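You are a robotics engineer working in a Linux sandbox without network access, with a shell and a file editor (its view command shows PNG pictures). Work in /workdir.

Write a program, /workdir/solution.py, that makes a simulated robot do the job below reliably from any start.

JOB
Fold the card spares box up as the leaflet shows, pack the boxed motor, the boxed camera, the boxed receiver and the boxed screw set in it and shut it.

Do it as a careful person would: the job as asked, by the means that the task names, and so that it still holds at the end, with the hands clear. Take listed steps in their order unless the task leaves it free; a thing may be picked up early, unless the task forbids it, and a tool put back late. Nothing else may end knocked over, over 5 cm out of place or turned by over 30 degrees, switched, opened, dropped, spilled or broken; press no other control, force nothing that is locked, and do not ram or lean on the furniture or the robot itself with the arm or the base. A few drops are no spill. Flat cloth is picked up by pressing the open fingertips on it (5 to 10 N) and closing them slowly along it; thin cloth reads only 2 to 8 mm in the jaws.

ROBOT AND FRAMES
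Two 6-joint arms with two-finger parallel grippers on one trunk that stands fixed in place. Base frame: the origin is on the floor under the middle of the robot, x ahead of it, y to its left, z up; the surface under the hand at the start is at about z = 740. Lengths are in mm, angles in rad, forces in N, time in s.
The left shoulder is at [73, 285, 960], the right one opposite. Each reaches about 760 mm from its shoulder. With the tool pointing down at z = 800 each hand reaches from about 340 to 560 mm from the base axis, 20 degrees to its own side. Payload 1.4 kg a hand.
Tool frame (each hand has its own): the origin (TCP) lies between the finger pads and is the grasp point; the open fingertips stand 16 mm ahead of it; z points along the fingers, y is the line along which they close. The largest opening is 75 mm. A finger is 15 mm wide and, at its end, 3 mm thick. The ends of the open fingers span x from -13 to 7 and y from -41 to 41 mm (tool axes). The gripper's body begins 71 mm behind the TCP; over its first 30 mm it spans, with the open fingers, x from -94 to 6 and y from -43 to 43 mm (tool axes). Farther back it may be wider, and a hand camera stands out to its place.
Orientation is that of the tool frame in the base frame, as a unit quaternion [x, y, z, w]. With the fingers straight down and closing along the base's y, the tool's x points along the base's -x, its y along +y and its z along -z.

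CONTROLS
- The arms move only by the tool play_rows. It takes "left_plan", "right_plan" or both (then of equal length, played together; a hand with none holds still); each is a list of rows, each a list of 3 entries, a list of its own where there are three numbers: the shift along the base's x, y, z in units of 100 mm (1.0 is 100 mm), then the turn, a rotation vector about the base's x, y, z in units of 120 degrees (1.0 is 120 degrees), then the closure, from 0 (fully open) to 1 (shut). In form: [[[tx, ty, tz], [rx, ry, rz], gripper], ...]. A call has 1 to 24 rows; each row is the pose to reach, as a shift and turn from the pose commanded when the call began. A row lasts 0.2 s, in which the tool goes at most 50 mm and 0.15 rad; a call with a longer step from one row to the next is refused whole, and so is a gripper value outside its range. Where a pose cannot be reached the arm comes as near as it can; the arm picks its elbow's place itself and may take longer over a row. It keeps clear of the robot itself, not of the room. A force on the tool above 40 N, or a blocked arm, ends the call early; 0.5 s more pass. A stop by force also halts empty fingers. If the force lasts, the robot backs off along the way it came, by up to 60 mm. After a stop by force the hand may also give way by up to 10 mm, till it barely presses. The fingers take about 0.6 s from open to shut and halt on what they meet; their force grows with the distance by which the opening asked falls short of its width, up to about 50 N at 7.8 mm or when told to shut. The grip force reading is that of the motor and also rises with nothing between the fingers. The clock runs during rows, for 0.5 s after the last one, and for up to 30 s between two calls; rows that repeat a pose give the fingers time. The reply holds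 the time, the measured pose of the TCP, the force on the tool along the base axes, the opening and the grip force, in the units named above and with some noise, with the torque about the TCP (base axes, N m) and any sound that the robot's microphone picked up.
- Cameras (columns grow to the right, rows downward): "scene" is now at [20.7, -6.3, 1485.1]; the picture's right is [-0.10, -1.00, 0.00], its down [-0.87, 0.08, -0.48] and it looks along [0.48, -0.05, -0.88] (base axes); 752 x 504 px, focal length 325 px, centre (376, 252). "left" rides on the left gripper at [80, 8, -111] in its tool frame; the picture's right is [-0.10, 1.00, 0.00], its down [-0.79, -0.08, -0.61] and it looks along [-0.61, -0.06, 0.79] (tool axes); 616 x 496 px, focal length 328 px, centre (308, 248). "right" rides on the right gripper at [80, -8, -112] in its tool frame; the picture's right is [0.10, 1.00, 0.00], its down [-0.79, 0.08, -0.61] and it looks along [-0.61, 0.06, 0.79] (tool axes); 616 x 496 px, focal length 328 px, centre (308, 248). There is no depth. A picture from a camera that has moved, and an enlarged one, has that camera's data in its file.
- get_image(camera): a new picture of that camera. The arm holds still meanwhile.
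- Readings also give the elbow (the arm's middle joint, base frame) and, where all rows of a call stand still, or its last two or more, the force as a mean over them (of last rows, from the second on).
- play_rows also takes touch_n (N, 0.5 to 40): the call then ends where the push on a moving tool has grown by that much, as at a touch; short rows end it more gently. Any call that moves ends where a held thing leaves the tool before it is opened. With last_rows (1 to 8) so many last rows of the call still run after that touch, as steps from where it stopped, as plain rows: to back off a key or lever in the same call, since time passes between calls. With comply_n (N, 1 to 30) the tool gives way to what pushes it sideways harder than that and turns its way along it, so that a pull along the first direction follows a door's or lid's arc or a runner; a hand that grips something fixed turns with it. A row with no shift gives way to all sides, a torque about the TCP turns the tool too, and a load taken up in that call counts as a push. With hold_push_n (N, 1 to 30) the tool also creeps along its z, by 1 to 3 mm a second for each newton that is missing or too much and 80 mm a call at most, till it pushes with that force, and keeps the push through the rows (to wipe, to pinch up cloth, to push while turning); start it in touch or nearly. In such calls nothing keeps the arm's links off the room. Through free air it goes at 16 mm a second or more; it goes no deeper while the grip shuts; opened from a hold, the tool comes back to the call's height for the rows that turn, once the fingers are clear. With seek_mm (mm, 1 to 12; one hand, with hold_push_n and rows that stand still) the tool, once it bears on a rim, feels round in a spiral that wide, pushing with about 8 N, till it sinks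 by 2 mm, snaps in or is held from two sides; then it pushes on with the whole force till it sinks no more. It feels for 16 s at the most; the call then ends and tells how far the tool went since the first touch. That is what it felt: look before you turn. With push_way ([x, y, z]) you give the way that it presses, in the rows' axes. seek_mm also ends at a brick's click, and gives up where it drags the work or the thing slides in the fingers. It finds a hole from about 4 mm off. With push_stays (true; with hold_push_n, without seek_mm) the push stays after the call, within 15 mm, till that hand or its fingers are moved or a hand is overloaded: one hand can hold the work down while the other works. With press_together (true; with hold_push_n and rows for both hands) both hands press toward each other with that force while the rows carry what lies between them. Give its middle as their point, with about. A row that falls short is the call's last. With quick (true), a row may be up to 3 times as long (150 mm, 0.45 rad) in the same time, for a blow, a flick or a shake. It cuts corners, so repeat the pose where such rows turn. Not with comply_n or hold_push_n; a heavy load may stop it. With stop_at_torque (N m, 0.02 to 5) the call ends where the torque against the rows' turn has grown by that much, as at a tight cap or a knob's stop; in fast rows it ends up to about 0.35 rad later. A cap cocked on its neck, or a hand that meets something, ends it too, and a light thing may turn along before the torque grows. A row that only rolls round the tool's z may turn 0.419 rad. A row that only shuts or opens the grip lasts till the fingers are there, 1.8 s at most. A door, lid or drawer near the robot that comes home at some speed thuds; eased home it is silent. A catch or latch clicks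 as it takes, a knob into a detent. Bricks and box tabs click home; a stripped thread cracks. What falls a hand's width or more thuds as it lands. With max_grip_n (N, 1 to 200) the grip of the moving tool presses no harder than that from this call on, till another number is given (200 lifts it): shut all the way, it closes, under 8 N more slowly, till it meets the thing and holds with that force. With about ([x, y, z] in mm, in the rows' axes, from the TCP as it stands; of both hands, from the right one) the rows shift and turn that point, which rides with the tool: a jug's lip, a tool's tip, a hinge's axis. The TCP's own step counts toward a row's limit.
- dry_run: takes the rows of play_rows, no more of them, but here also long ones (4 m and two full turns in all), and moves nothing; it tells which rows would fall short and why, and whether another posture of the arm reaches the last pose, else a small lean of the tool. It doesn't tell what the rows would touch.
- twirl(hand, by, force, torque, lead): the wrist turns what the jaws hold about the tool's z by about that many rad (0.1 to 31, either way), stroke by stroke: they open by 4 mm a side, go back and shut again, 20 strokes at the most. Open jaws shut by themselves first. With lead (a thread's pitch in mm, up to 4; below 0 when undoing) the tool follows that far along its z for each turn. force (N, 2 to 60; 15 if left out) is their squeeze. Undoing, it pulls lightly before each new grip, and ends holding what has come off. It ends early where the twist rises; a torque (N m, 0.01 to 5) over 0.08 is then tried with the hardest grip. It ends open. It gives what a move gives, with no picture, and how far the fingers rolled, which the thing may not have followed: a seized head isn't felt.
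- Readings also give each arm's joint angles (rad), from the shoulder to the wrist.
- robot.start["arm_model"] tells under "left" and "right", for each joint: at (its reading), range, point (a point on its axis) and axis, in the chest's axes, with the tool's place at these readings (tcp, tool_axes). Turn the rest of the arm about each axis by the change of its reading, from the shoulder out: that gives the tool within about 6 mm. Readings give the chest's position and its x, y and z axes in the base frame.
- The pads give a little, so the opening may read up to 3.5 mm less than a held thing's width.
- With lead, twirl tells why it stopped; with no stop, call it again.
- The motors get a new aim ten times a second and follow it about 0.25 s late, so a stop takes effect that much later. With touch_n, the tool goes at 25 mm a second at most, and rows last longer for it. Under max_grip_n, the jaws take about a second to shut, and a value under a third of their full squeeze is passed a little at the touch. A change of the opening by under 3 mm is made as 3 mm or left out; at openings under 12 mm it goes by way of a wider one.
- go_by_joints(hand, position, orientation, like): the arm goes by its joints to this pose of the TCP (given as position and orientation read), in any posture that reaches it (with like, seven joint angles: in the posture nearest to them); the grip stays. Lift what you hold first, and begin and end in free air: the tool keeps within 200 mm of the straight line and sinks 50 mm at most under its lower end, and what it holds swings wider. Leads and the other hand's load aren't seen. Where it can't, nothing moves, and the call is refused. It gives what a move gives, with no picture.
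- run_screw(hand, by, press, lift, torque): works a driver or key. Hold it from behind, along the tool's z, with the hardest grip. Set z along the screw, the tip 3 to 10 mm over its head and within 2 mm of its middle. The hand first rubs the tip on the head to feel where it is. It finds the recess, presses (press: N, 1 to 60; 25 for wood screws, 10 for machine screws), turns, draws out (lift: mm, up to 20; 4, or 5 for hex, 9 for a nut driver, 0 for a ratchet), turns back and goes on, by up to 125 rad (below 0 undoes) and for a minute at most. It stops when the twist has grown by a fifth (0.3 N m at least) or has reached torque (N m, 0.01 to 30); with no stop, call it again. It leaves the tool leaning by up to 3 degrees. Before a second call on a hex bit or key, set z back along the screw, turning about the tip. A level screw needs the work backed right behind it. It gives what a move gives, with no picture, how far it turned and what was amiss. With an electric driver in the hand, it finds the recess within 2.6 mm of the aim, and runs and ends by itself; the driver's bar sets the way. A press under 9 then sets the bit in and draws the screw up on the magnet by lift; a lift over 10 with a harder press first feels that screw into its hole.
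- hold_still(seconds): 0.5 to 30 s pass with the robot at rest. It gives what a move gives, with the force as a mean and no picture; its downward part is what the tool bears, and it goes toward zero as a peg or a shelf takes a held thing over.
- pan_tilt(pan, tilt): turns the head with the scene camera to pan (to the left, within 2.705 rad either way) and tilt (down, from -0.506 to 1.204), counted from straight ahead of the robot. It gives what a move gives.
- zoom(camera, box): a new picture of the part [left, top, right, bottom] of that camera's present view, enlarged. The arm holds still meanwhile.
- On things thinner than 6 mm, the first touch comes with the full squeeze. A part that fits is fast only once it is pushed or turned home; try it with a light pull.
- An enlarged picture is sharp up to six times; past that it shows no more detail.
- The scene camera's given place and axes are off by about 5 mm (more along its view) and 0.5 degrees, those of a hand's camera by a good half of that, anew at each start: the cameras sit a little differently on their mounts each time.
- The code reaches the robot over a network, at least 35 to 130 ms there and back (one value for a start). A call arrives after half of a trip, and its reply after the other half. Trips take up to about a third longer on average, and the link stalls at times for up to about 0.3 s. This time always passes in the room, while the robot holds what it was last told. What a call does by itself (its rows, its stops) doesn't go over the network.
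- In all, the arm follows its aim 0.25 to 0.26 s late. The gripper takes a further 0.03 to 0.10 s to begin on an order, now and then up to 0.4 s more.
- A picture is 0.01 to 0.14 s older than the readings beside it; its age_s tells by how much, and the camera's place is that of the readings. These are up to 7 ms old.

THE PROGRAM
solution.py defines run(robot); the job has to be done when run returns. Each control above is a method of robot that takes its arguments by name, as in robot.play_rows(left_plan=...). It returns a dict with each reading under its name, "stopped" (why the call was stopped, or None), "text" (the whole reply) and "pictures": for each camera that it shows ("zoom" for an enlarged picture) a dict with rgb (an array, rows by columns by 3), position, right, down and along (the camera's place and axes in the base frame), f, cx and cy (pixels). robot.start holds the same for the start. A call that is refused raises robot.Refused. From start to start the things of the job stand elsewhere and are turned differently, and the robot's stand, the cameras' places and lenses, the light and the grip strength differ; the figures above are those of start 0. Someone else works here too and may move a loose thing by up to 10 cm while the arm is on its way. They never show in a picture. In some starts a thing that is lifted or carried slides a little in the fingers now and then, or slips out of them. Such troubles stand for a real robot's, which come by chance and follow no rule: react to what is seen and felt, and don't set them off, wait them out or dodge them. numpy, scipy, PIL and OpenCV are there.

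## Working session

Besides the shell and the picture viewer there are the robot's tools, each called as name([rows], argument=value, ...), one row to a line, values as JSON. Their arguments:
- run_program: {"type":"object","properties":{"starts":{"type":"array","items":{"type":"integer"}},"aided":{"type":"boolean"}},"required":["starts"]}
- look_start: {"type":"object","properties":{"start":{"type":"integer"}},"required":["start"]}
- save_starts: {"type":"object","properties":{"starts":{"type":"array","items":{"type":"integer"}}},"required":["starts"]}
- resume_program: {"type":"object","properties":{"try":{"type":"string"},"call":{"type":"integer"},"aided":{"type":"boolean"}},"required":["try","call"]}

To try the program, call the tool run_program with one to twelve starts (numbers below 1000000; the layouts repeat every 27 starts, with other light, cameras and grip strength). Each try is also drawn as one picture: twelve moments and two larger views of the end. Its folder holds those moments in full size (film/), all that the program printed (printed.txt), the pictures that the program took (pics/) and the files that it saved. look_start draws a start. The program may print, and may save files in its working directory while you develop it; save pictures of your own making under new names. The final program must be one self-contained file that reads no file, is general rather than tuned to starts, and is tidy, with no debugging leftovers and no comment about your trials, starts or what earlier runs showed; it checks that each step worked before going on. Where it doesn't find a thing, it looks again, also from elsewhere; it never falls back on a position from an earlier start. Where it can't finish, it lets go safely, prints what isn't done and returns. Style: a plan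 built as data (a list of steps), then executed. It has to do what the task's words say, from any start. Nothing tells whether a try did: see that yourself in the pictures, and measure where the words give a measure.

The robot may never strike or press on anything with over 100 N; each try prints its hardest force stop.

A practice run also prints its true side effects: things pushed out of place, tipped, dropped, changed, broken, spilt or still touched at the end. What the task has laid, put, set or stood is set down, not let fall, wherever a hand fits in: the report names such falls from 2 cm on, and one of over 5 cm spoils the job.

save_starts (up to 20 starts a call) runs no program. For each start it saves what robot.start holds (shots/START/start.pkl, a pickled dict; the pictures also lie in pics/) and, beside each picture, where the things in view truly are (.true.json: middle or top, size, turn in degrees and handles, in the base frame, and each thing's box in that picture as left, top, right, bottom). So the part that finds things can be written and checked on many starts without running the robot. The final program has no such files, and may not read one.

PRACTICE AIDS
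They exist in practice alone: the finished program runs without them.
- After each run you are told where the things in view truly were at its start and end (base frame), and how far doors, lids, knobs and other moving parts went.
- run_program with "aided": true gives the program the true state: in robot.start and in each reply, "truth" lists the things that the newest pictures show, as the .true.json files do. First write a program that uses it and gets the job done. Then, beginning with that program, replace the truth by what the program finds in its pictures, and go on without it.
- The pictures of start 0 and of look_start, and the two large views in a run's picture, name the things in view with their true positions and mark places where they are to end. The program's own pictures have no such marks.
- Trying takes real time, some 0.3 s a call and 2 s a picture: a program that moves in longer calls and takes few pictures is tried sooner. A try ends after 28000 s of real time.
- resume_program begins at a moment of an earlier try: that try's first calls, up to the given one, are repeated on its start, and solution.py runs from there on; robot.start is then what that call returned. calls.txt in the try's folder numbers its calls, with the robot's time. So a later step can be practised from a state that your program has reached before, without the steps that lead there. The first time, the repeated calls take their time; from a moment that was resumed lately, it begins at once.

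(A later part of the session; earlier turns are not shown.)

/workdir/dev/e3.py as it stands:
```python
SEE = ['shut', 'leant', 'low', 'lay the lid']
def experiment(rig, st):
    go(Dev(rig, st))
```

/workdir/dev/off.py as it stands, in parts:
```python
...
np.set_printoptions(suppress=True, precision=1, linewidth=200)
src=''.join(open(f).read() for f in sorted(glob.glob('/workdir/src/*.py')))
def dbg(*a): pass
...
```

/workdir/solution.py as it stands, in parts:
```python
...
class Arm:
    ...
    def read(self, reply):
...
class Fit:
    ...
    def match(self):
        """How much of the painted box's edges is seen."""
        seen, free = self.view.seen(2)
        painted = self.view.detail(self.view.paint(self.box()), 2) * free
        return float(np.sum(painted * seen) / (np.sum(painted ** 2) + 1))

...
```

```bash
cd /workdir; export OMP_NUM_THREADS=1 OPENBLAS_NUM_THREADS=1; cat > dev/final.py <<'P'
"""build the final solution.py from src, without the development lines; report unused names"""
import glob, re, ast, collections
text = ''.join(open(f).read().strip('\n') + '\n\n\n' for f in sorted(glob.glob('/workdir/src/*.py')))
lines = [l for l in text.split('\n') if not re.match(r'\s*(dbg\(|work\.see\(|work\.mark\(|self\.match =|self\.score =)', l)]
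text = re.sub(r'\n{4,}', '\n\n\n', '\n'.join(lines)).strip('\n') + '\n'
open('/workdir/solution.py', 'w').write(text)
tree = ast.parse(text)
used = collections.Counter(n.id for n in ast.walk(tree) if isinstance(n, ast.Name) and isinstance(n.ctx, ast.Load))
used.update(n.attr for n in ast.walk(tree) if isinstance(n, ast.Attribute) and isinstance(n.ctx, ast.Load))
for n in ast.walk(tree):
    name = getattr(n, 'name', None) if isinstance(n, (ast.FunctionDef, ast.ClassDef)) else n.attr if isinstance(n, ast.Attribute) and isinstance(n.ctx, ast.Store) else None
    if isinstance(n, ast.alias): name = n.asname or n.name
    if name and not used[name] and not name.startswith('__') and name != 'run': print('unused', name)
for scope in [tree] + [n for n in ast.walk(tree) if isinstance(n, ast.FunctionDef)]:
    loads = {n.id for n in ast.walk(scope) if isinstance(n, ast.Name) and isinstance(n.ctx, ast.Load)}
    body = ast.walk(scope) if scope is not tree else (m for n in tree.body if isinstance(n, ast.Assign) for m in ast.walk(n))
    for n in body:
        name = n.id if isinstance(n, ast.Name) and isinstance(n.ctx, ast.Store) else n.arg if isinstance(n, ast.arg) else None
        if name and name not in loads and name not in ('_', 'self'): print('unused', name, 'in', getattr(scope, 'name', 'module'))
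print(len(text.split('\n')), 'lines; longest', sorted(map(len, text.split('\n')))[-3:], 'over 130:', sum(len(l) > 130 for l in text.split('\n')))
for w in ('dbg', 'SMOKE', 'truth', 'open(', 'SPY'):
    if w in text: print('LEFT', w)
P
python3 dev/final.py; cat src/10_math.py src/25_box.py; grep -n "#" solution.py | grep -v "# -----" | cut -c1-170
```

```text
2200 lines; longest [137, 139, 140] over 130: 14
import re
from collections import namedtuple

import cv2
import numpy as np
from scipy.ndimage import map_coordinates
from scipy.optimize import least_squares
from scipy.spatial.transform import Rotation

# ---------------------------------------------------------------- geometry

X, Y, Z = np.eye(3)
rad, deg = np.radians, np.degrees
TABLE = 740.0


class Failed(Exception):
    """A step could not be done."""


class Stopped(Failed):
    """The robot ended a move early."""


def vec(*values):
    return np.array(values, float)


def norm(v):
    return float(np.linalg.norm(v))


def unit(v):
    return np.asarray(v, float) / max(norm(v), 1e-9)


def expm(v):
    return cv2.Rodrigues(np.asarray(v, float))[0]


def logm(R):
    return Rotation.from_matrix(R).as_rotvec()


def rx(a):
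    return expm(X * a)


def ry(a):
    return expm(Y * a)


def rz(a):
    return expm(Z * a)


def frame(z, x):
    """Tool orientation with the fingers along z and the camera side toward x."""
    z = unit(z)
    x = unit(np.asarray(x, float) - z * np.dot(x, z))
    return np.column_stack([x, np.cross(z, x), z])


DOWN = frame(-Z, -X)




# ---------------------------------------------------------------- the box
# Box coordinates: u from the front wall toward the lid, v to the left, w up from the table.

CARD = 3.0
HINGE_LEVEL = 1.5


def both_halves(half):
    return half + [(u, -v) for u, v in half[::-1]]


# Panel: (panel that it hangs on, middle of its crease, way out from the crease, outline when flat).
PANELS = {
    "base": (None, (0, 0), (1, 0), both_halves([(76.5, 96.5), (-76.5, 96.5)])),
    "front wall": ("base", (-76.5, 0), (-1, 0), both_halves([(-76.5, 98.3), (-121.7, 98.3)])),
    "wall top": ("front wall", (-121.7, 0), (-1, 0), both_halves([(-121.7, 94.4), (-128.6, 94.4)])),
    "inner wall": ("wall top", (-128.6, 0), (-1, 0), both_halves(
        [(-128.6, 94.1), (-172.4, 91.4), (-172.4, 71), (-175.4, 69.5), (-175.4, 37.5), (-172.4, 36)])),
    "back wall": ("base", (76.5, 0), (1, 0), both_halves([(122.7, 97.2), (76.5, 97.2)])),
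    "lid": ("back wall", (122.7, 0), (1, 0), both_halves([(265.3, 93.2), (122.7, 93.2)])),
    "tuck": ("lid", (265.3, 0), (1, 0), both_halves([(303, 76.3), (265.3, 87.6)])),
}
for _hand, _s in SIDE.items():
    for _name, _parent, (_u, _v), (_du, _dv), _outline in [
        ("side", "base", (0, 96.5), (0, 1), [(73.3, 96.5), (73.3, 142.1), (-73.3, 142.1), (-73.3, 96.5)]),
        ("front ear", _hand + " side", (-73.3, 120), (-1, 0),
         [(-73.3, 100.2), (-73.3, 140.3), (-112.5, 140.3), (-132.7, 130.3), (-132.7, 100.2)]),
        ("back ear", _hand + " side", (73.3, 120), (1, 0),
         [(126.2, 100.2), (126.2, 130.3), (106.5, 140.3), (73.3, 140.3), (73.3, 100.2)]),
        ("wing", "lid", (207, 91.5), (0, 1), [(260, 91.5), (245, 129.8), (169.3, 129.8), (152, 120.8), (139, 111),
                                             (130, 100), (127.5, 91.5)]),
    ]:
        PANELS[_hand + " " + _name] = (_parent, (_u, _s * _v), (_du, _s * _dv),
                                      [(u, _s * v) for u, v in _outline][::int(_s)])


FLAPS = [panel for panel in PANELS if panel != "base"]


class Box:
    """Where the box lies, and by how many degrees each crease is folded."""

    def __init__(self, middle, heading, folds=None, pitch=0.0):
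        self.middle, self.heading, self.pitch = np.array(middle, float), heading, pitch
        self.folds = dict(folds or dict.fromkeys(FLAPS, 0.0))
        self.R = rz(heading)
        base, foot = self.R @ ry(-rad(pitch)), vec(-78, 0, 0)
        self.placings = {"base": (base, vec(*middle, TABLE) + (self.R - base) @ foot)}

    @classmethod
    def of(cls, numbers):
        return cls(numbers[:2], rad(numbers[2]), dict(zip(FLAPS, numbers[4:])), numbers[3])

    def numbers(self):
        return vec(*self.middle, deg(self.heading), self.pitch, *(self.folds[panel] for panel in FLAPS))

    def folded(self, panel, angle):
        return Box(self.middle, self.heading, {**self.folds, panel: angle}, self.pitch)

    def moved(self, middle, heading):
        return Box(middle, heading, self.folds, self.pitch)

    def pitched(self, angle):
        """The box tipped forward over the foot of its front wall."""
        return Box(self.middle, self.heading, self.folds, angle)

    def placing(self, panel):
        """Turn and shift that take a panel's flat coordinates to where it is."""
        if panel not in self.placings:
            parent, crease, (du, dv), _ = PANELS[panel]
            R, p = self.placing(parent)
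            turned = R @ expm(vec(dv, -du, 0) * rad(self.folds[panel]))
            self.placings[panel] = turned, p + (R - turned) @ vec(*crease, HINGE_LEVEL)
        return self.placings[panel]

    def at(self, u, v, w, panel="base"):
        R, p = self.placing(panel)
        return p + R @ vec(u, v, w)

    def crease(self, panel):
        """A panel's own frame: its crease's middle, the way out, the crease's axis, and its inner face's normal."""
        R, p = self.placing(panel)
        out = vec(*PANELS[panel][2], 0)
        return p + R @ vec(*PANELS[panel][1], HINGE_LEVEL), R @ out, R @ np.cross(out, Z), R[:, 2]

    def pinch(self, panel, along, radius, skew, side):
        """Pose of fingers that hold a panel by its faces; skew leans the hand along the crease."""
        middle, out, axis, _ = self.crease(panel)
        return middle + along * axis + radius * out, frame(-np.cos(rad(skew)) * out - np.sin(rad(skew)) * axis, side * axis)



class Tray:
    """The square tray that holds the parts."""

    HALF, FLOOR, RIM = 100.0, 4.0, 10.0

    def __init__(self, middle, heading):
        self.middle, self.heading = np.array(middle, float), heading

    def at(self, u, v, w):
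        return vec(*self.middle, TABLE) + rz(self.heading) @ vec(u, v, w)

    def gap(self, point):
        """How far a point is from the tray, seen from above."""
        return norm(np.maximum(np.abs(rz(-self.heading) @ (point - self.at(0, 0, 0)))[:2] - self.HALF, 0))

    def left_rim(self):
        return max(self.at(u, v, 0)[1] for u in (-self.HALF, self.HALF) for v in (-self.HALF, self.HALF))
360:# Box coordinates: u from the front wall toward the lid, v to the left, w up from the table.
370:# Panel: (panel that it hangs on, middle of its crease, way out from the crease, outline when flat).
745:# Per number of a box: the step that moves an edge by about a millimetre, and how far it is usually off.
756:# How back wall, lid and tuck may stand after the lid has been bent over and has sprung back.
830:# Part: its length, width and height, its colour, and where it goes in the box.
973:# Wrist pitch, swing and roll (degrees) of the views from which a hand looks at the blank.
1245:# A grip is a place along the crease, the distance from it, the hand's skew and the side that it faces.
1585:# A lid that stays farther over than this by itself has its tuck in.
1897:# What the fingers have to keep clear of, as (u, v, length, width): the walls, and all behind the back ears.
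2072:# A check tells by how much (mm or degrees) the work is better than a step has to leave it.
2106:# A step whose check gives spare or more beforehand is left out; mending lists what comes before a new try of it.
```

```bash
cd /workdir && ls && cat dev/go && cat dev/final.py && wc -l src/* && ls runs | tail -5
```

```text
dev
keep
pics
runs
shots
solution.py
src
start0
#!/bin/bash
# go EXP [RUN TAG]...: build with helpers and smoke test (LAY="0 2 10" for layouts)
cd /workdir; cat dev/x.py dev/p.py $1 > /tmp/e.py; shift; dev/b.sh /tmp/e.py "$@" && python3 dev/smoke.py $LAY
"""build the final solution.py from src, without the development lines; report unused names"""
import glob, re, ast, collections
text = ''.join(open(f).read().strip('\n') + '\n\n\n' for f in sorted(glob.glob('/workdir/src/*.py')))
lines = [l for l in text.split('\n') if not re.match(r'\s*(dbg\(|work\.see\(|work\.mark\(|self\.match =|self\.score =)', l)]
text = re.sub(r'\n{4,}', '\n\n\n', '\n'.join(lines)).strip('\n') + '\n'
open('/workdir/solution.py', 'w').write(text)
tree = ast.parse(text)
used = collections.Counter(n.id for n in ast.walk(tree) if isinstance(n, ast.Name) and isinstance(n.ctx, ast.Load))
used.update(n.attr for n in ast.walk(tree) if isinstance(n, ast.Attribute) and isinstance(n.ctx, ast.Load))
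for n in ast.walk(tree):
    name = getattr(n, 'name', None) if isinstance(n, (ast.FunctionDef, ast.ClassDef)) else n.attr if isinstance(n, ast.Attribute) and isinstance(n.ctx, ast.Store) else None
    if isinstance(n, ast.alias): name = n.asname or n.name
    if name and not used[name] and not name.startswith('__') and name != 'run': print('unused', name)
for scope in [tree] + [n for n in ast.walk(tree) if isinstance(n, ast.FunctionDef)]:
    loads = {n.id for n in ast.walk(scope) if isinstance(n, ast.Name) and isinstance(n.ctx, ast.Load)}
    body = ast.walk(scope) if scope is not tree else (m for n in tree.body if isinstance(n, ast.Assign) for m in ast.walk(n))
    for n in body:
        name = n.id if isinstance(n, ast.Name) and isinstance(n.ctx, ast.Store) else n.arg if isinstance(n, ast.arg) else None
        if name and name not in loads and name not in ('_', 'self'): print('unused', name, 'in', getattr(scope, 'name', 'module'))
print(len(text.split('\n')), 'lines; longest', sorted(map(len, text.split('\n')))[-3:], 'over 130:', sum(len(l) > 130 for l in text.split('\n')))
for w in ('dbg', 'SMOKE', 'truth', 'open(', 'SPY'):
    if w in text: print('LEFT', w)
    66 src/10_math.py
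   292 src/20_arm.py
   111 src/25_box.py
   158 src/30_vision.py
   201 src/35_track.py
   143 src/37_parts.py
   117 src/40_calib.py
    70 src/45_work.py
   448 src/50_fold.py
   332 src/55_lid.py
   144 src/60_pack.py
   165 src/70_plan.py
  2247 total
071_start39
071_start52
071_start8
071_start9
072_start8
```

```bash
cd /workdir && export OMP_NUM_THREADS=1 OPENBLAS_NUM_THREADS=1 && time LAY="0 9" dev/go dev/e3.py 2>&1 | tail -20; python3 dev/final.py && python3 -c "import solution; print('ok')" && cp -r src keep/src_073 && cp solution.py keep/solution_073.py
```

```text
lag right fold_side:left side:one side up 9:-134 0:-129 (2) turn 24 j3 11
limit left j3 fold_side:right side:folding 0:-2 (1) [337. -37. 864.]
lag right raise_front 9:-136 0:-129 (2) turn 23 j3 10
lag right roll_front 9:-136 0:-130 (2) turn 23 j3 10
lag left roll_front 0:-105 (1) turn 23 j3 12
plate right aim fold_flap:right wing 0:6 (1) pitchlink
hands fold_flap:right wing 9:1 0:2 (2) cam/motor
tub left fold_flap:left wing 0:20 (1) body
hands shut_lid 0:14 9:14 (2) finger/body
hands aim shut_lid 0:3 9:8 (2) finger/finger
hands aim press_home 0:9 9:14 (2) finger/finger
lag right press_home 9:-133 0:-112 (2) turn 25 j3 12
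lag right fold_ear:left front ear 9:-105 (1) turn 16 j1 7
tub left raise_front 9:8 (1) motor
hands aim roll_front 9:11 (1) body/finger
lag right firm_ear 9:-115 (1) turn 19 j3 8
hands fold_flap:left wing 9:10 (1) elbow/motor
hands aim fold_flap:left wing 9:2 (1) elbow/motor
smoke done 381 calls 3967 rows
2200 lines; longest [137, 139, 140] over 130: 14
ok
real	0m14.608s
user	0m25.458s
sys	0m0.207s
```

```bash
cd /workdir && cat src/70_plan.py src/45_work.py && head -20 src/10_math.py
```

```text
# ---------------------------------------------------------------- the plan

def places(tray, arm):
    """Where each part of the job is done: the box's middle and its heading."""
    ahead, side = tray.middle[0] + 50, tray.left_rim()
    spare = np.clip(arm.error[9] - 8, 0, 14)

    def near(x):
        """No nearer than x, or than the table's edge and the right arm's errors allow."""
        return max(x + spare, tray.middle[0] - 92)

    def fixed(x, y, heading):
        return vec(x, y), rad(heading)

    def turned(x, y, turn):
        """The heading counts from the left arm's line of reach."""
        return vec(x, y), np.arctan2(y - 300, x - 60) + rad(turn)

    return {
        "flat": fixed(np.clip(ahead, 360, 395), side + 168, -8),
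        "one side up": turned(np.clip(ahead, 365, 395), max(side + 218, 135), 15),
        "folding": fixed(388 + spare, side + 150, -8),
        "first raise": fixed(near(368), side + 137, -4),
        "tuck": turned(near(325), side + 155, 85),
        "right wing": turned(near(352), 248, -2),
        "left wing": turned(near(350), max(side + 180, 135), 24),
        "second raise": fixed(near(361), side + 145, -8),
        "packing": fixed(near(340), side + 145, -15),
        "shutting": turned(near(358), side + 160, 35),
        "middle": turned(near(345), side + 240, 15),
    }


# A check tells by how much (mm or degrees) the work is better than a step has to leave it.

def finished(thing):
    return lambda work: 0 if thing in work.finished else -np.inf


def lies_at(place):
    return lambda work: max(-LEEWAY, nearness(work.box, *work.place(place)))


def folded(panel, least):
    return lambda work: work.box.folds[panel] - least


def upright(work):
    return min(work.box.folds[hand + " side"] for hand in HANDS) - 80


def packed(name):
    """A part that fell into the box is taken up again and set down, if the fingers can get at it."""
    def check(work):
        return min(room(work.box, work.parts[name]), 0 if name in work.finished else -1) if work.sight([name]) else -np.inf
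    return check


def shut(work):
    """The lid's front edge sinks by 2.5 mm a degree."""
    return 2.5 * (lid_angle(work) - 176)


def lid_straight(work):
    return 0 if lid_angle(work) > AJAR else 18 - work.box.folds["lid"]


# A step whose check gives spare or more beforehand is left out; mending lists what comes before a new try of it.
Step = namedtuple("Step", "name action arguments check spare mending", defaults=(np.inf, ()))
TRIES, LEEWAY = 3, 6.0

LID_FLAPS = [
    Step("fold the tuck in", fold_flap, ("tuck", (-12, 30, 17), (58, 20, -40, -1), 25, 108, 1, 62, "middle"), folded("tuck", 45), 0),
    Step("fold the right wing in", fold_flap, ("right wing", (-58, 56, 36), (22, 20, 20, 1), 50, 150, 2, 88), folded("right wing", 81), 0),
    Step("fold the left wing in", fold_flap, ("left wing", (-40, 38, 17), (0, 20, -28, -1), 50, 150, 2, 88), folded("left wing", 81), 0),
    Step("stand the lid up again", raise_lid, ("second raise", 16, 93.2, "packing"), folded("back wall", 30), 0),
]

LID_MENDING = [
    Step("seat the front wall", press_home, (), finished("click")),
    Step("lay the lid back", lay_lid_back, (), lid_straight, 0),
    *LID_FLAPS,
]

SHUTTING = Step("shut the lid", shut_lid, (), shut, 0, LID_MENDING)

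PLAN = [
    Step("find the blank and the tray", survey, (), finished("survey")),
    Step("lay the blank straight", lay_blank, (), lies_at("flat"), 0),
    Step("fold the left side up", fold_side, ("left side", "one side up"), folded("left side", 72)),
    Step("fold the right side up", fold_side, ("right side", "folding"), folded("right side", 72)),
    Step("fold the left front ear in", fold_ear, ("left", "front"), folded("left front ear", 58)),
    Step("fold the right front ear in", fold_ear, ("right", "front"), folded("right front ear", 58)),
    Step("fold the left back ear in", fold_ear, ("left", "back"), folded("left back ear", 58)),
    Step("fold the right back ear in", fold_ear, ("right", "back"), folded("right back ear", 58)),
    Step("set the box back in place", set_back, ("folding",), lies_at("folding"), 0),
    Step("raise the front wall", raise_front, (), folded("front wall", 35)),
    Step("set the sides upright", straighten_sides, (), upright),
    Step("roll the inner wall over", roll_front, (), finished("click")),
    Step("firm the left back ear", firm_ear, ("left",), folded("left back ear", 81), 7),
    Step("firm the right back ear", firm_ear, ("right",), folded("right back ear", 81), 7),
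    Step("raise the back wall and lid", raise_lid, ("first raise", 18, 129.8), folded("back wall", 30)),
    *LID_FLAPS,
    *[Step("pack the " + name, pack, (name,), packed(name)) for name in PARTS],
    SHUTTING,
    Step("press the front wall home", press_home, (), shut, mending=[SHUTTING]),
]


def retreat(rig):
    """Open both hands where they are, draw them back and park them."""
    for _ in range(3):
        try:
            for hand in HANDS:
                pose = rig.goal(hand)
                if pose[0][2] < TABLE + 200:
                    if 1 < rig.arm[hand].width < 60 and rig.arm[hand].grip > 8:
                        pose = (*pose[:2], min(FULL_OPENING, rig.arm[hand].width + 22))
                    rig.move({hand: [pose[:3]] * 3 + [drawn_back(pose, 30), lifted(drawn_back(pose, 30), 60)]}, 60, max_grip_n=200)
            park(rig)
            return
        except Stopped:
            pass


def attempt(work, step):
    """Try a step once and look at the outcome; its check's result."""
    try:
        step.action(work, *step.arguments)
        park(work.rig)
    except (Failed, work.rig.robot.Refused) as trouble:
        print("%s: %s" % (step.name, trouble))
        dbg("FAILED", step.name, trouble)
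        retreat(work.rig)
    try:
        if work.box:
            work.look()
        return step.check(work)
    except Failed as trouble:
        print("%s: %s" % (step.name, trouble))
        return -np.inf


def execute(work, plan):
    """Do the steps in order, each again while its check fails; returns those that are not done."""
    for index, step in enumerate(plan):
        if step.spare < np.inf and step.check(work) >= step.spare:
            continue
        for count in range(TRIES):
            if count:
                execute(work, step.mending)
            work.mark(step.name + " %d" % count)
            result = attempt(work, step)
            if result >= 0:
                break
        if result < -LEEWAY:
            return plan[index:]
    return []


def run(robot):
    left = execute(Work(robot), PLAN)
    print("Not done: " + "; ".join(step.name for step in left) if left else "The box is folded, packed and shut.")


# ---------------------------------------------------------------- keeping track

class Work:
    """What is known of the things of the job, and the looks that keep it up to date.

    box is what the last move should have left, seen what the last look found.
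    """

    def __init__(self, robot):
        self.rig = Rig(robot)
        self.box = self.seen = self.tray = self.grasp = None
        self.slip, self.parts, self.finished = np.zeros(3), {}, set()

    def place(self, name):
        return places(self.tray, self.rig.arm["right"])[name]

    def view(self, points, margin):
        """These points and so much around them in a new scene picture, without what the robot hides."""
        camera = self.rig.overview([points + vec(x, y, 0) for x in (-margin, margin) for y in (-margin, margin)])
        return View(camera, points, margin, [PLATE, *(hull for arm in self.rig.arm.values() for hull in arm.hulls())])

    def hand_view(self, points, margin):
        return View(self.rig.look("right"), points, margin, self.rig.arm["right"].hulls()[:1])

    def look(self, held=False, others=None):
        """Find the box and its folds: where they are expected, else all around."""
        known = {**(LOCKED if "click" in self.finished else {}), **(EARS_IN if "closing" in self.finished else {})}
        fixed = list(known) + ([] if held else ["pitch"])
        guesses = [Box(box.middle, box.heading, {**box.folds, **known}, box.pitch * held) for box in (self.box, self.seen)]
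        others = others or (SPRUNG if "closing" in self.finished else [])

        def near(guess):
            view = self.view(np.vstack([box_corners(box.moved(guess.middle, guess.heading))[0] for box in guesses]), 40)
            starts = [guess] + [Box(guess.middle, guess.heading, {**guess.folds, **folds}, guess.pitch) for folds in others]
            fits = [Fit(view, start, fixed).solve() for start in starts]
            return min(fits, key=lambda fit: fit.cost(fit.x, 2) - 40 * (fit is fits[0]))

        fit = near(guesses[0])
        for guess in guesses:
            if fit.match() < 0.5:
                rough = Fit(self.view(box_corners(guess)[0], 140), guess, fixed)
                rough.shift(range(-45, 46, 5), 136, 8)
                fit = max(fit, near(rough.box()), key=Fit.match)
        self.match = fit.match()
        if fit.match() < 0.25:
            raise Failed("the box is not to be seen")
        self.box = self.seen = fit.box()

    def sight(self, names, view=None):
        """Look for parts on and about the tray and in the box; tells whether the first of them was seen."""
        around = [self.tray.at(u, v, 0) for u in (-120, 120) for v in (-120, 120)]
        colours = Colours(view or self.view(np.array(around + [self.box.at(u, 70, 0) for u in (-40, 40)]), 60))
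        for name in reversed(names):
            score, part = colours.part(PARTS[name], self.parts.get(name))
            self.score = score
            found = score > (0.75 if view else 0.96)
            if found:
                self.parts[name] = part.piled(self.others(name), colours.view.eye) if name == names[0] else part
        return found

    def others(self, name):
        return [part for other, part in self.parts.items() if other != name]

    def still_there(self, name):
        """Whether the right hand's camera sees a part where it is thought to be."""
        last = self.parts[name]
        _, part = Colours(self.hand_view(last.corners(), 100)).part(PARTS[name], last)
        return norm(part.middle - last.middle) < 12
import re
from collections import namedtuple

import cv2
import numpy as np
from scipy.ndimage import map_coordinates
from scipy.optimize import least_squares
from scipy.spatial.transform import Rotation

# ---------------------------------------------------------------- geometry

X, Y, Z = np.eye(3)
rad, deg = np.radians, np.degrees
TABLE = 740.0


class Failed(Exception):
    """A step could not be done."""
```

run_program(starts=[112,118,120,127,126,108,122,111,113,115,121,134])

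```text
start 112: the program ran to its end; ended at 1162 s after 441 calls; force stops 0; side effects: none; picture: runs/073_start112/film.png
truly, at the start (base frame, mm): card spares box middle [415.0, 190.0, 741.0], turned -98.0 degrees; boxed motor middle [325.0, -69.0, 759.0], turned -93.0 degrees; card spares box inside top [416.0, 190.0, 743.0], turned -98.0 degrees; boxed camera middle [325.0, -159.0, 758.0], turned -86.0 degrees; boxed receiver middle [417.0, -70.0, 754.0], turned -93.0 degrees; boxed screw set middle [417.0, -160.0, 755.0], turned -86.0 degrees; card spares box front wall middle [316.0, 203.0, 741.0], turned to -0.0 degrees (shut 90.0, open 0.0); order tray middle [371.0, -114.0, 745.0], turned -90.0 degrees; card spares box wall top middle [291.0, 207.0, 741.0], turned to -0.0 degrees (shut 90.0, open 0.0); card spares box right side middle [399.0, 72.0, 741.0], turned to 0.0 degrees (shut 90.0, open 0.0); card spares box right front ear middle [298.0, 86.0, 741.0], turned to -0.0 degrees (shut 90.0, open 0.0); card spares box inner wall middle [265.0, 210.0, 741.0], turned to 0.0 degrees (shut 90.0, open 0.0); card spares box back wall middle [513.0, 177.0, 741.0], turned to -0.0 degrees (shut 90.0, open 0.0); card spares box left side middle [430.0, 308.0, 741.0], turned to 0.0 degrees (shut 90.0, open 0.0); card spares box left front ear middle [329.0, 322.0, 741.0], turned to -0.0 degrees (shut 90.0, open 0.0); card spares box right back ear middle [497.0, 59.0, 741.0], turned to 0.0 degrees (shut 90.0, open 0.0)
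truly, at the end (base frame, mm): card spares box middle [370.0, 142.0, 741.0], turned -81.0 degrees; card spares box inside top [372.0, 142.0, 743.0], turned -81.0 degrees; boxed receiver middle [403.0, 184.0, 753.0], turned -82.0 degrees; card spares box left lid wing middle [361.0, 234.0, 769.0], turned to 87.7 degrees (shut 90.0, open 0.0); card spares box left side middle [356.0, 237.0, 764.0], turned to 89.9 degrees (shut 90.0, open 0.0); card spares box left front ear middle [288.0, 198.0, 764.0], turned to 89.6 degrees (shut 90.0, open 0.0); card spares box left back ear middle [432.0, 223.0, 764.0], turned to 89.4 degrees (shut 90.0, open 0.0); card spares box wall top middle [298.0, 131.0, 786.0], turned to 90.9 degrees (shut 90.0, open 0.0); card spares box lid middle [377.0, 143.0, 787.0], turned to 92.8 degrees (shut 90.0, open 0.0); card spares box lid flap middle [305.0, 132.0, 768.0], turned to 85.3 degrees (shut 90.0, open 0.0); card spares box inner wall middle [301.0, 131.0, 764.0], turned to 89.6 degrees (shut 90.0, open 0.0); card spares box front wall middle [294.0, 130.0, 764.0], turned to 89.4 degrees (shut 90.0, open 0.0); card spares box back wall middle [447.0, 153.0, 764.0], turned to 87.2 degrees (shut 90.0, open 0.0); order tray middle [371.0, -114.0, 745.0], turned -90.0 degrees; card spares box right front ear middle [308.0, 63.0, 764.0], turned to 89.6 degrees (shut 90.0, open 0.0); card spares box right lid wing middle [388.0, 51.0, 769.0], turned to 88.0 degrees (shut 90.0, open 0.0)
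truly, parts that move: card spares box front wall turns from 90 (shut) to 0 (open) degrees: -0 at the start, -0 to 98.9 on the way, 89.4 at the end; card spares box wall top turns from 90 (shut) to 0 (open) degrees: -0 at the start, -0 to 97.3 on the way, 90.9 at the end; card spares box right side turns from 90 (shut) to 0 (open) degrees: 0 at the start, 0 to 147.2 on the way, 89.4 at the end; card spares box right front ear turns from 90 (shut) to 0 (open) degrees: -0 at the start, -26.8 to 156.8 on the way, 89.6 at the end; card spares box inner wall turns from 90 (shut) to 0 (open) degrees: 0 at the start, 0 to 109.4 on the way, 89.6 at the end; card spares box back wall turns from 90 (shut) to 0 (open) degrees: -0 at the start, -0 to 90.7 on the way, 87.2 at the end; card spares box left side turns from 90 (shut) to 0 (open) degrees: 0 at the start, 0 to 145.8 on the way, 89.9 at the end; card spares box left front ear turns from 90 (shut) to 0 (open) degrees: -0 at the start, -22.7 to 141 on the way, 89.6 at the end
The box is folded, packed and shut.

start 118: the program ran to its end; ended at 1228 s after 472 calls; force stops 0; side effects: none; picture: runs/073_start118/film.png
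truly, at the start (base frame, mm): card spares box middle [328.0, 172.0, 741.0], turned -120.0 degrees; boxed motor middle [236.0, -46.0, 759.0], turned -102.0 degrees; card spares box inside top [329.0, 171.0, 743.0], turned -120.0 degrees; boxed camera middle [224.0, -135.0, 758.0], turned -94.0 degrees; boxed receiver middle [327.0, -61.0, 754.0], turned -101.0 degrees; boxed screw set middle [315.0, -150.0, 755.0], turned -94.0 degrees; card spares box left side middle [388.0, 275.0, 741.0], turned to 0.0 degrees (shut 90.0, open 0.0); card spares box front wall middle [242.0, 222.0, 741.0], turned to -0.0 degrees (shut 90.0, open 0.0); card spares box back wall middle [414.0, 122.0, 741.0], turned to -0.0 degrees (shut 90.0, open 0.0); card spares box wall top middle [220.0, 235.0, 741.0], turned to -0.0 degrees (shut 90.0, open 0.0); card spares box left front ear middle [300.0, 326.0, 741.0], turned to -0.0 degrees (shut 90.0, open 0.0); card spares box left back ear middle [473.0, 225.0, 741.0], turned to 0.0 degrees (shut 90.0, open 0.0); card spares box inner wall middle [198.0, 248.0, 741.0], turned to 0.0 degrees (shut 90.0, open 0.0); card spares box right side middle [268.0, 69.0, 741.0], turned to 0.0 degrees (shut 90.0, open 0.0); order tray middle [276.0, -98.0, 745.0], turned -98.0 degrees; card spares box right front ear middle [180.0, 121.0, 741.0], turned to -0.0 degrees (shut 90.0, open 0.0)
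truly, at the end (base frame, mm): card spares box middle [362.0, 167.0, 741.0], turned -78.0 degrees; boxed motor middle [333.0, 201.0, 758.0], turned -78.0 degrees; card spares box inside top [364.0, 168.0, 743.0], turned -78.0 degrees; boxed receiver middle [391.0, 214.0, 753.0], turned -78.0 degrees; boxed screw set middle [406.0, 139.0, 754.0], turned -78.0 degrees; card spares box left lid wing middle [347.0, 259.0, 770.0], turned to 87.6 degrees (shut 90.0, open 0.0); card spares box left side middle [342.0, 262.0, 764.0], turned to 89.9 degrees (shut 90.0, open 0.0); card spares box left front ear middle [276.0, 218.0, 764.0], turned to 89.6 degrees (shut 90.0, open 0.0); card spares box left back ear middle [419.0, 252.0, 764.0], turned to 89.4 degrees (shut 90.0, open 0.0); card spares box lid middle [369.0, 169.0, 787.0], turned to 92.2 degrees (shut 90.0, open 0.0); card spares box wall top middle [291.0, 152.0, 786.0], turned to 92.9 degrees (shut 90.0, open 0.0); card spares box lid flap middle [298.0, 153.0, 770.0], turned to 85.8 degrees (shut 90.0, open 0.0); card spares box inner wall middle [294.0, 152.0, 764.0], turned to 87.7 degrees (shut 90.0, open 0.0); card spares box front wall middle [287.0, 151.0, 764.0], turned to 89.4 degrees (shut 90.0, open 0.0); card spares box back wall middle [438.0, 184.0, 764.0], turned to 87.1 degrees (shut 90.0, open 0.0); landing pad middle [508.0, -263.0, 764.0], its own corners [[516.0, -269.0, 741.0], [433.0, -175.0, 750.0], [496.0, -212.0, 830.0], [611.0, -377.0, 741.0]], 19% lying open
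truly, parts that move: card spares box left side turns from 90 (shut) to 0 (open) degrees: 0 at the start, 0 to 146 on the way, 89.9 at the end; card spares box front wall turns from 90 (shut) to 0 (open) degrees: -0 at the start, -0 to 97.1 on the way, 89.4 at the end; card spares box back wall turns from 90 (shut) to 0 (open) degrees: -0 at the start, -0 to 90.7 on the way, 87.1 at the end; card spares box wall top turns from 90 (shut) to 0 (open) degrees: -0 at the start, -0 to 97.8 on the way, 92.9 at the end; card spares box left front ear turns from 90 (shut) to 0 (open) degrees: -0 at the start, -23.2 to 141.3 on the way, 89.6 at the end; card spares box left back ear turns from 90 (shut) to 0 (open) degrees: 0 at the start, -23.6 to 166.6 on the way, 89.4 at the end; card spares box inner wall turns from 90 (shut) to 0 (open) degrees: 0 at the start, 0 to 109.4 on the way, 87.7 at the end; card spares box right side turns from 90 (shut) to 0 (open) degrees: 0 at the start, 0 to 146.8 on the way, 89.5 at the end
pack the boxed screw set: stopped in row 5 (right hand): the held thing left the tool; the commanded pose is now the measured one
The box is folded, packed and shut.

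start 120: the program ran to its end; ended at 1177 s after 453 calls; force stops 0; side effects: none; picture: runs/073_start120/film.png
truly, at the start (base frame, mm): card spares box middle [375.0, 120.0, 741.0], turned -112.0 degrees; boxed motor middle [260.0, -130.0, 759.0], turned -81.0 degrees; card spares box inside top [376.0, 120.0, 743.0], turned -112.0 degrees; boxed camera middle [280.0, -218.0, 758.0], turned -73.0 degrees; boxed receiver middle [350.0, -111.0, 754.0], turned -81.0 degrees; boxed screw set middle [371.0, -199.0, 755.0], turned -73.0 degrees; card spares box right front ear middle [236.0, 49.0, 741.0], turned to -0.0 degrees (shut 90.0, open 0.0); card spares box right side middle [330.0, 10.0, 741.0], turned to 0.0 degrees (shut 90.0, open 0.0); card spares box front wall middle [283.0, 158.0, 741.0], turned to -0.0 degrees (shut 90.0, open 0.0); order tray middle [315.0, -164.0, 745.0], turned -77.0 degrees; card spares box wall top middle [259.0, 168.0, 741.0], turned to -0.0 degrees (shut 90.0, open 0.0); card spares box inner wall middle [235.0, 177.0, 741.0], turned to 0.0 degrees (shut 90.0, open 0.0); landing pad middle [557.0, -313.0, 764.0], its own corners [[566.0, -319.0, 741.0], [483.0, -225.0, 750.0], [546.0, -262.0, 830.0], [661.0, -427.0, 741.0]], 19% lying open; card spares box right back ear middle [421.0, -27.0, 741.0], turned to 0.0 degrees (shut 90.0, open 0.0); card spares box back wall middle [467.0, 83.0, 741.0], turned to -0.0 degrees (shut 90.0, open 0.0); card spares box left front ear middle [326.0, 269.0, 741.0], turned to -0.0 degrees (shut 90.0, open 0.0)
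truly, at the end (base frame, mm): card spares box middle [367.0, 110.0, 741.0], turned -85.0 degrees; boxed motor middle [345.0, 146.0, 758.0], turned -86.0 degrees; card spares box inside top [369.0, 110.0, 743.0], turned -85.0 degrees; boxed receiver middle [403.0, 152.0, 753.0], turned -85.0 degrees; boxed screw set middle [408.0, 76.0, 754.0], turned -84.0 degrees; card spares box left side middle [358.0, 206.0, 764.0], turned to 89.9 degrees (shut 90.0, open 0.0); card spares box left lid wing middle [364.0, 203.0, 766.0], turned to 88.0 degrees (shut 90.0, open 0.0); card spares box left front ear middle [288.0, 171.0, 764.0], turned to 89.6 degrees (shut 90.0, open 0.0); order tray middle [315.0, -164.0, 745.0], turned -77.0 degrees; card spares box left back ear middle [434.0, 188.0, 764.0], turned to 89.4 degrees (shut 90.0, open 0.0); card spares box wall top middle [294.0, 103.0, 786.0], turned to 94.0 degrees (shut 90.0, open 0.0); card spares box lid middle [374.0, 111.0, 783.0], turned to 95.2 degrees (shut 90.0, open 0.0); card spares box inner wall middle [297.0, 103.0, 764.0], turned to 86.5 degrees (shut 90.0, open 0.0); card spares box front wall middle [291.0, 103.0, 764.0], turned to 89.4 degrees (shut 90.0, open 0.0); card spares box lid flap middle [302.0, 104.0, 762.0], turned to 82.6 degrees (shut 90.0, open 0.0); landing pad middle [557.0, -313.0, 764.0], its own corners [[566.0, -319.0, 741.0], [483.0, -225.0, 750.0], [546.0, -262.0, 830.0], [661.0, -427.0, 741.0]], 19% lying open
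truly, parts that move: card spares box right front ear turns from 90 (shut) to 0 (open) degrees: -0 at the start, -24.6 to 156.4 on the way, 89.6 at the end; card spares box right side turns from 90 (shut) to 0 (open) degrees: 0 at the start, -0.1 to 146.5 on the way, 89.7 at the end; card spares box front wall turns from 90 (shut) to 0 (open) degrees: -0 at the start, -0 to 95 on the way, 89.4 at the end; card spares box wall top turns from 90 (shut) to 0 (open) degrees: -0 at the start, -0 to 97.6 on the way, 94 at the end; card spares box inner wall turns from 90 (shut) to 0 (open) degrees: 0 at the start, 0 to 108 on the way, 86.5 at the end; card spares box right back ear turns from 90 (shut) to 0 (open) degrees: 0 at the start, -25.1 to 168.2 on the way, 89.4 at the end; card spares box back wall turns from 90 (shut) to 0 (open) degrees: -0 at the start, -0.1 to 90.8 on the way, 87.3 at the end; card spares box left front ear turns from 90 (shut) to 0 (open) degrees: -0 at the start, -23.5 to 135.9 on the way, 89.6 at the end
The box is folded, packed and shut.

start 127: the program ran to its end; ended at 1199 s after 455 calls; force stops 0; side effects: none; picture: runs/073_start127/film.png
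truly, at the start (base frame, mm): card spares box middle [456.0, 191.0, 741.0], turned -72.0 degrees; boxed motor middle [353.0, -53.0, 759.0], turned -101.0 degrees; card spares box inside top [458.0, 192.0, 743.0], turned -72.0 degrees; boxed camera middle [342.0, -142.0, 758.0], turned -93.0 degrees; boxed receiver middle [445.0, -66.0, 754.0], turned -101.0 degrees; boxed screw set middle [433.0, -155.0, 755.0], turned -93.0 degrees; card spares box front wall middle [362.0, 160.0, 741.0], turned to -0.0 degrees (shut 90.0, open 0.0); card spares box wall top middle [338.0, 152.0, 741.0], turned to -0.0 degrees (shut 90.0, open 0.0); card spares box left front ear middle [322.0, 272.0, 741.0], turned to -0.0 degrees (shut 90.0, open 0.0); card spares box inner wall middle [314.0, 144.0, 741.0], turned to 0.0 degrees (shut 90.0, open 0.0); order tray middle [393.0, -104.0, 745.0], turned -97.0 degrees; card spares box left side middle [419.0, 304.0, 741.0], turned to 0.0 degrees (shut 90.0, open 0.0); card spares box right front ear middle [398.0, 46.0, 741.0], turned to -0.0 degrees (shut 90.0, open 0.0); card spares box right side middle [494.0, 78.0, 741.0], turned to 0.0 degrees (shut 90.0, open 0.0); card spares box back wall middle [551.0, 223.0, 741.0], turned to -0.0 degrees (shut 90.0, open 0.0); card spares box left back ear middle [512.0, 335.0, 741.0], turned to 0.0 degrees (shut 90.0, open 0.0)
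truly, at the end (base frame, mm): card spares box middle [367.0, 167.0, 741.0], turned -74.0 degrees; card spares box inside top [368.0, 167.0, 743.0], turned -74.0 degrees; boxed receiver middle [395.0, 214.0, 753.0], turned -75.0 degrees; card spares box left side middle [340.0, 260.0, 764.0], turned to 89.8 degrees (shut 90.0, open 0.0); card spares box left lid wing middle [346.0, 257.0, 766.0], turned to 88.1 degrees (shut 90.0, open 0.0); card spares box left front ear middle [278.0, 212.0, 764.0], turned to 89.6 degrees (shut 90.0, open 0.0); card spares box left back ear middle [418.0, 255.0, 764.0], turned to 89.4 degrees (shut 90.0, open 0.0); card spares box lid middle [374.0, 169.0, 783.0], turned to 95.2 degrees (shut 90.0, open 0.0); card spares box wall top middle [296.0, 147.0, 786.0], turned to 94.2 degrees (shut 90.0, open 0.0); card spares box inner wall middle [299.0, 147.0, 764.0], turned to 86.4 degrees (shut 90.0, open 0.0); card spares box front wall middle [293.0, 146.0, 764.0], turned to 89.4 degrees (shut 90.0, open 0.0); card spares box lid flap middle [304.0, 149.0, 762.0], turned to 82.6 degrees (shut 90.0, open 0.0); card spares box back wall middle [441.0, 188.0, 764.0], turned to 87.3 degrees (shut 90.0, open 0.0); card spares box right front ear middle [315.0, 81.0, 764.0], turned to 89.6 degrees (shut 90.0, open 0.0); card spares box right back ear middle [457.0, 118.0, 764.0], turned to 89.4 degrees (shut 90.0, open 0.0); card spares box right lid wing middle [397.0, 79.0, 766.0], turned to 87.8 degrees (shut 90.0, open 0.0)
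truly, parts that move: card spares box front wall turns from 90 (shut) to 0 (open) degrees: -0 at the start, -0 to 95.3 on the way, 89.4 at the end; card spares box wall top turns from 90 (shut) to 0 (open) degrees: -0 at the start, -0 to 97.6 on the way, 94.2 at the end; card spares box left front ear turns from 90 (shut) to 0 (open) degrees: -0 at the start, -22 to 139.7 on the way, 89.6 at the end; card spares box inner wall turns from 90 (shut) to 0 (open) degrees: 0 at the start, 0 to 109.2 on the way, 86.4 at the end; card spares box left side turns from 90 (shut) to 0 (open) degrees: 0 at the start, 0 to 145.6 on the way, 89.8 at the end; card spares box right front ear turns from 90 (shut) to 0 (open) degrees: -0 at the start, -25.7 to 156.8 on the way, 89.6 at the end; card spares box right side turns from 90 (shut) to 0 (open) degrees: 0 at the start, 0 to 146.8 on the way, 89.7 at the end; card spares box back wall turns from 90 (shut) to 0 (open) degrees: -0 at the start, -0 to 90.7 on the way, 87.3 at the end
The box is folded, packed and shut.

start 126: the program ran to its end; ended at 1127 s after 442 calls; force stops 0; side effects: none; picture: runs/073_start126/film.png
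truly, at the start (base frame, mm): card spares box middle [478.0, 154.0, 741.0], turned -83.0 degrees; boxed motor middle [397.0, -89.0, 759.0], turned -95.0 degrees; card spares box inside top [480.0, 155.0, 743.0], turned -83.0 degrees; boxed camera middle [395.0, -179.0, 758.0], turned -88.0 degrees; boxed receiver middle [489.0, -94.0, 754.0], turned -95.0 degrees; boxed screw set middle [486.0, -184.0, 755.0], turned -88.0 degrees; card spares box inner wall middle [329.0, 135.0, 741.0], turned to 0.0 degrees (shut 90.0, open 0.0); card spares box wall top middle [354.0, 138.0, 741.0], turned to -0.0 degrees (shut 90.0, open 0.0); card spares box front wall middle [379.0, 142.0, 741.0], turned to -0.0 degrees (shut 90.0, open 0.0); card spares box right front ear middle [392.0, 23.0, 741.0], turned to -0.0 degrees (shut 90.0, open 0.0); card spares box left front ear middle [362.0, 259.0, 741.0], turned to -0.0 degrees (shut 90.0, open 0.0); card spares box right side middle [493.0, 36.0, 741.0], turned to 0.0 degrees (shut 90.0, open 0.0); order tray middle [442.0, -137.0, 745.0], turned -92.0 degrees; card spares box left side middle [462.0, 273.0, 741.0], turned to 0.0 degrees (shut 90.0, open 0.0); card spares box back wall middle [576.0, 167.0, 741.0], turned to -0.0 degrees (shut 90.0, open 0.0); card spares box right back ear middle [591.0, 49.0, 741.0], turned to 0.0 degrees (shut 90.0, open 0.0)
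truly, at the end (base frame, mm): card spares box middle [356.0, 125.0, 741.0], turned -81.0 degrees; boxed motor middle [329.0, 156.0, 758.0], turned -81.0 degrees; card spares box inside top [357.0, 125.0, 743.0], turned -81.0 degrees; boxed receiver middle [389.0, 168.0, 753.0], turned -81.0 degrees; boxed screw set middle [398.0, 93.0, 754.0], turned -81.0 degrees; card spares box left side middle [340.0, 220.0, 764.0], turned to 90.0 degrees (shut 90.0, open 0.0); card spares box left lid wing middle [346.0, 217.0, 767.0], turned to 88.0 degrees (shut 90.0, open 0.0); card spares box left front ear middle [272.0, 180.0, 764.0], turned to 89.6 degrees (shut 90.0, open 0.0); card spares box left back ear middle [417.0, 206.0, 764.0], turned to 89.4 degrees (shut 90.0, open 0.0); card spares box lid middle [363.0, 126.0, 784.0], turned to 94.9 degrees (shut 90.0, open 0.0); card spares box wall top middle [283.0, 113.0, 786.0], turned to 93.8 degrees (shut 90.0, open 0.0); card spares box inner wall middle [286.0, 113.0, 764.0], turned to 86.7 degrees (shut 90.0, open 0.0); card spares box lid flap middle [291.0, 114.0, 763.0], turned to 83.0 degrees (shut 90.0, open 0.0); card spares box front wall middle [280.0, 112.0, 764.0], turned to 89.4 degrees (shut 90.0, open 0.0); card spares box back wall middle [432.0, 137.0, 764.0], turned to 87.3 degrees (shut 90.0, open 0.0); order tray middle [441.0, -137.0, 745.0], turned -92.0 degrees
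truly, parts that move: card spares box inner wall turns from 90 (shut) to 0 (open) degrees: 0 at the start, 0 to 108.5 on the way, 86.7 at the end; card spares box wall top turns from 90 (shut) to 0 (open) degrees: -0 at the start, -0 to 98 on the way, 93.8 at the end; card spares box front wall turns from 90 (shut) to 0 (open) degrees: -0 at the start, -0 to 97.5 on the way, 89.4 at the end; card spares box right front ear turns from 90 (shut) to 0 (open) degrees: -0 at the start, -24.5 to 157.7 on the way, 89.6 at the end; card spares box left front ear turns from 90 (shut) to 0 (open) degrees: -0 at the start, -22.2 to 137.1 on the way, 89.6 at the end; card spares box right side turns from 90 (shut) to 0 (open) degrees: 0 at the start, 0 to 146.4 on the way, 89.7 at the end; card spares box left side turns from 90 (shut) to 0 (open) degrees: 0 at the start, 0 to 145.6 on the way, 90 at the end; card spares box back wall turns from 90 (shut) to 0 (open) degrees: -0 at the start, -0 to 90.7 on the way, 87.3 at the end
The box is folded, packed and shut.

start 108: the program ran to its end; ended at 1148 s after 449 calls; force stops 1, the hardest at 40 N; side effects: none; picture: runs/073_start108/film.png
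truly, at the start (base frame, mm): card spares box middle [415.0, 50.0, 741.0], turned -67.0 degrees; boxed motor middle [338.0, -191.0, 759.0], turned -84.0 degrees; card spares box inside top [416.0, 50.0, 743.0], turned -67.0 degrees; boxed camera middle [354.0, -279.0, 758.0], turned -76.0 degrees; boxed receiver middle [429.0, -176.0, 754.0], turned -83.0 degrees; boxed screw set middle [445.0, -265.0, 755.0], turned -76.0 degrees; card spares box inner wall middle [277.0, -10.0, 741.0], turned to 0.0 degrees (shut 90.0, open 0.0); card spares box wall top middle [300.0, 0.0, 741.0], turned to -0.0 degrees (shut 90.0, open 0.0); card spares box front wall middle [324.0, 10.0, 741.0], turned to -0.0 degrees (shut 90.0, open 0.0); card spares box left front ear middle [274.0, 119.0, 741.0], turned to -0.0 degrees (shut 90.0, open 0.0); card spares box right front ear middle [368.0, -100.0, 741.0], turned to -0.0 degrees (shut 90.0, open 0.0); card spares box left side middle [368.0, 159.0, 741.0], turned to 0.0 degrees (shut 90.0, open 0.0); card spares box right side middle [462.0, -60.0, 741.0], turned to 0.0 degrees (shut 90.0, open 0.0); order tray middle [392.0, -228.0, 745.0], turned -80.0 degrees; card spares box back wall middle [506.0, 89.0, 741.0], turned to -0.0 degrees (shut 90.0, open 0.0); card spares box left back ear middle [459.0, 198.0, 741.0], turned to 0.0 degrees (shut 90.0, open 0.0)
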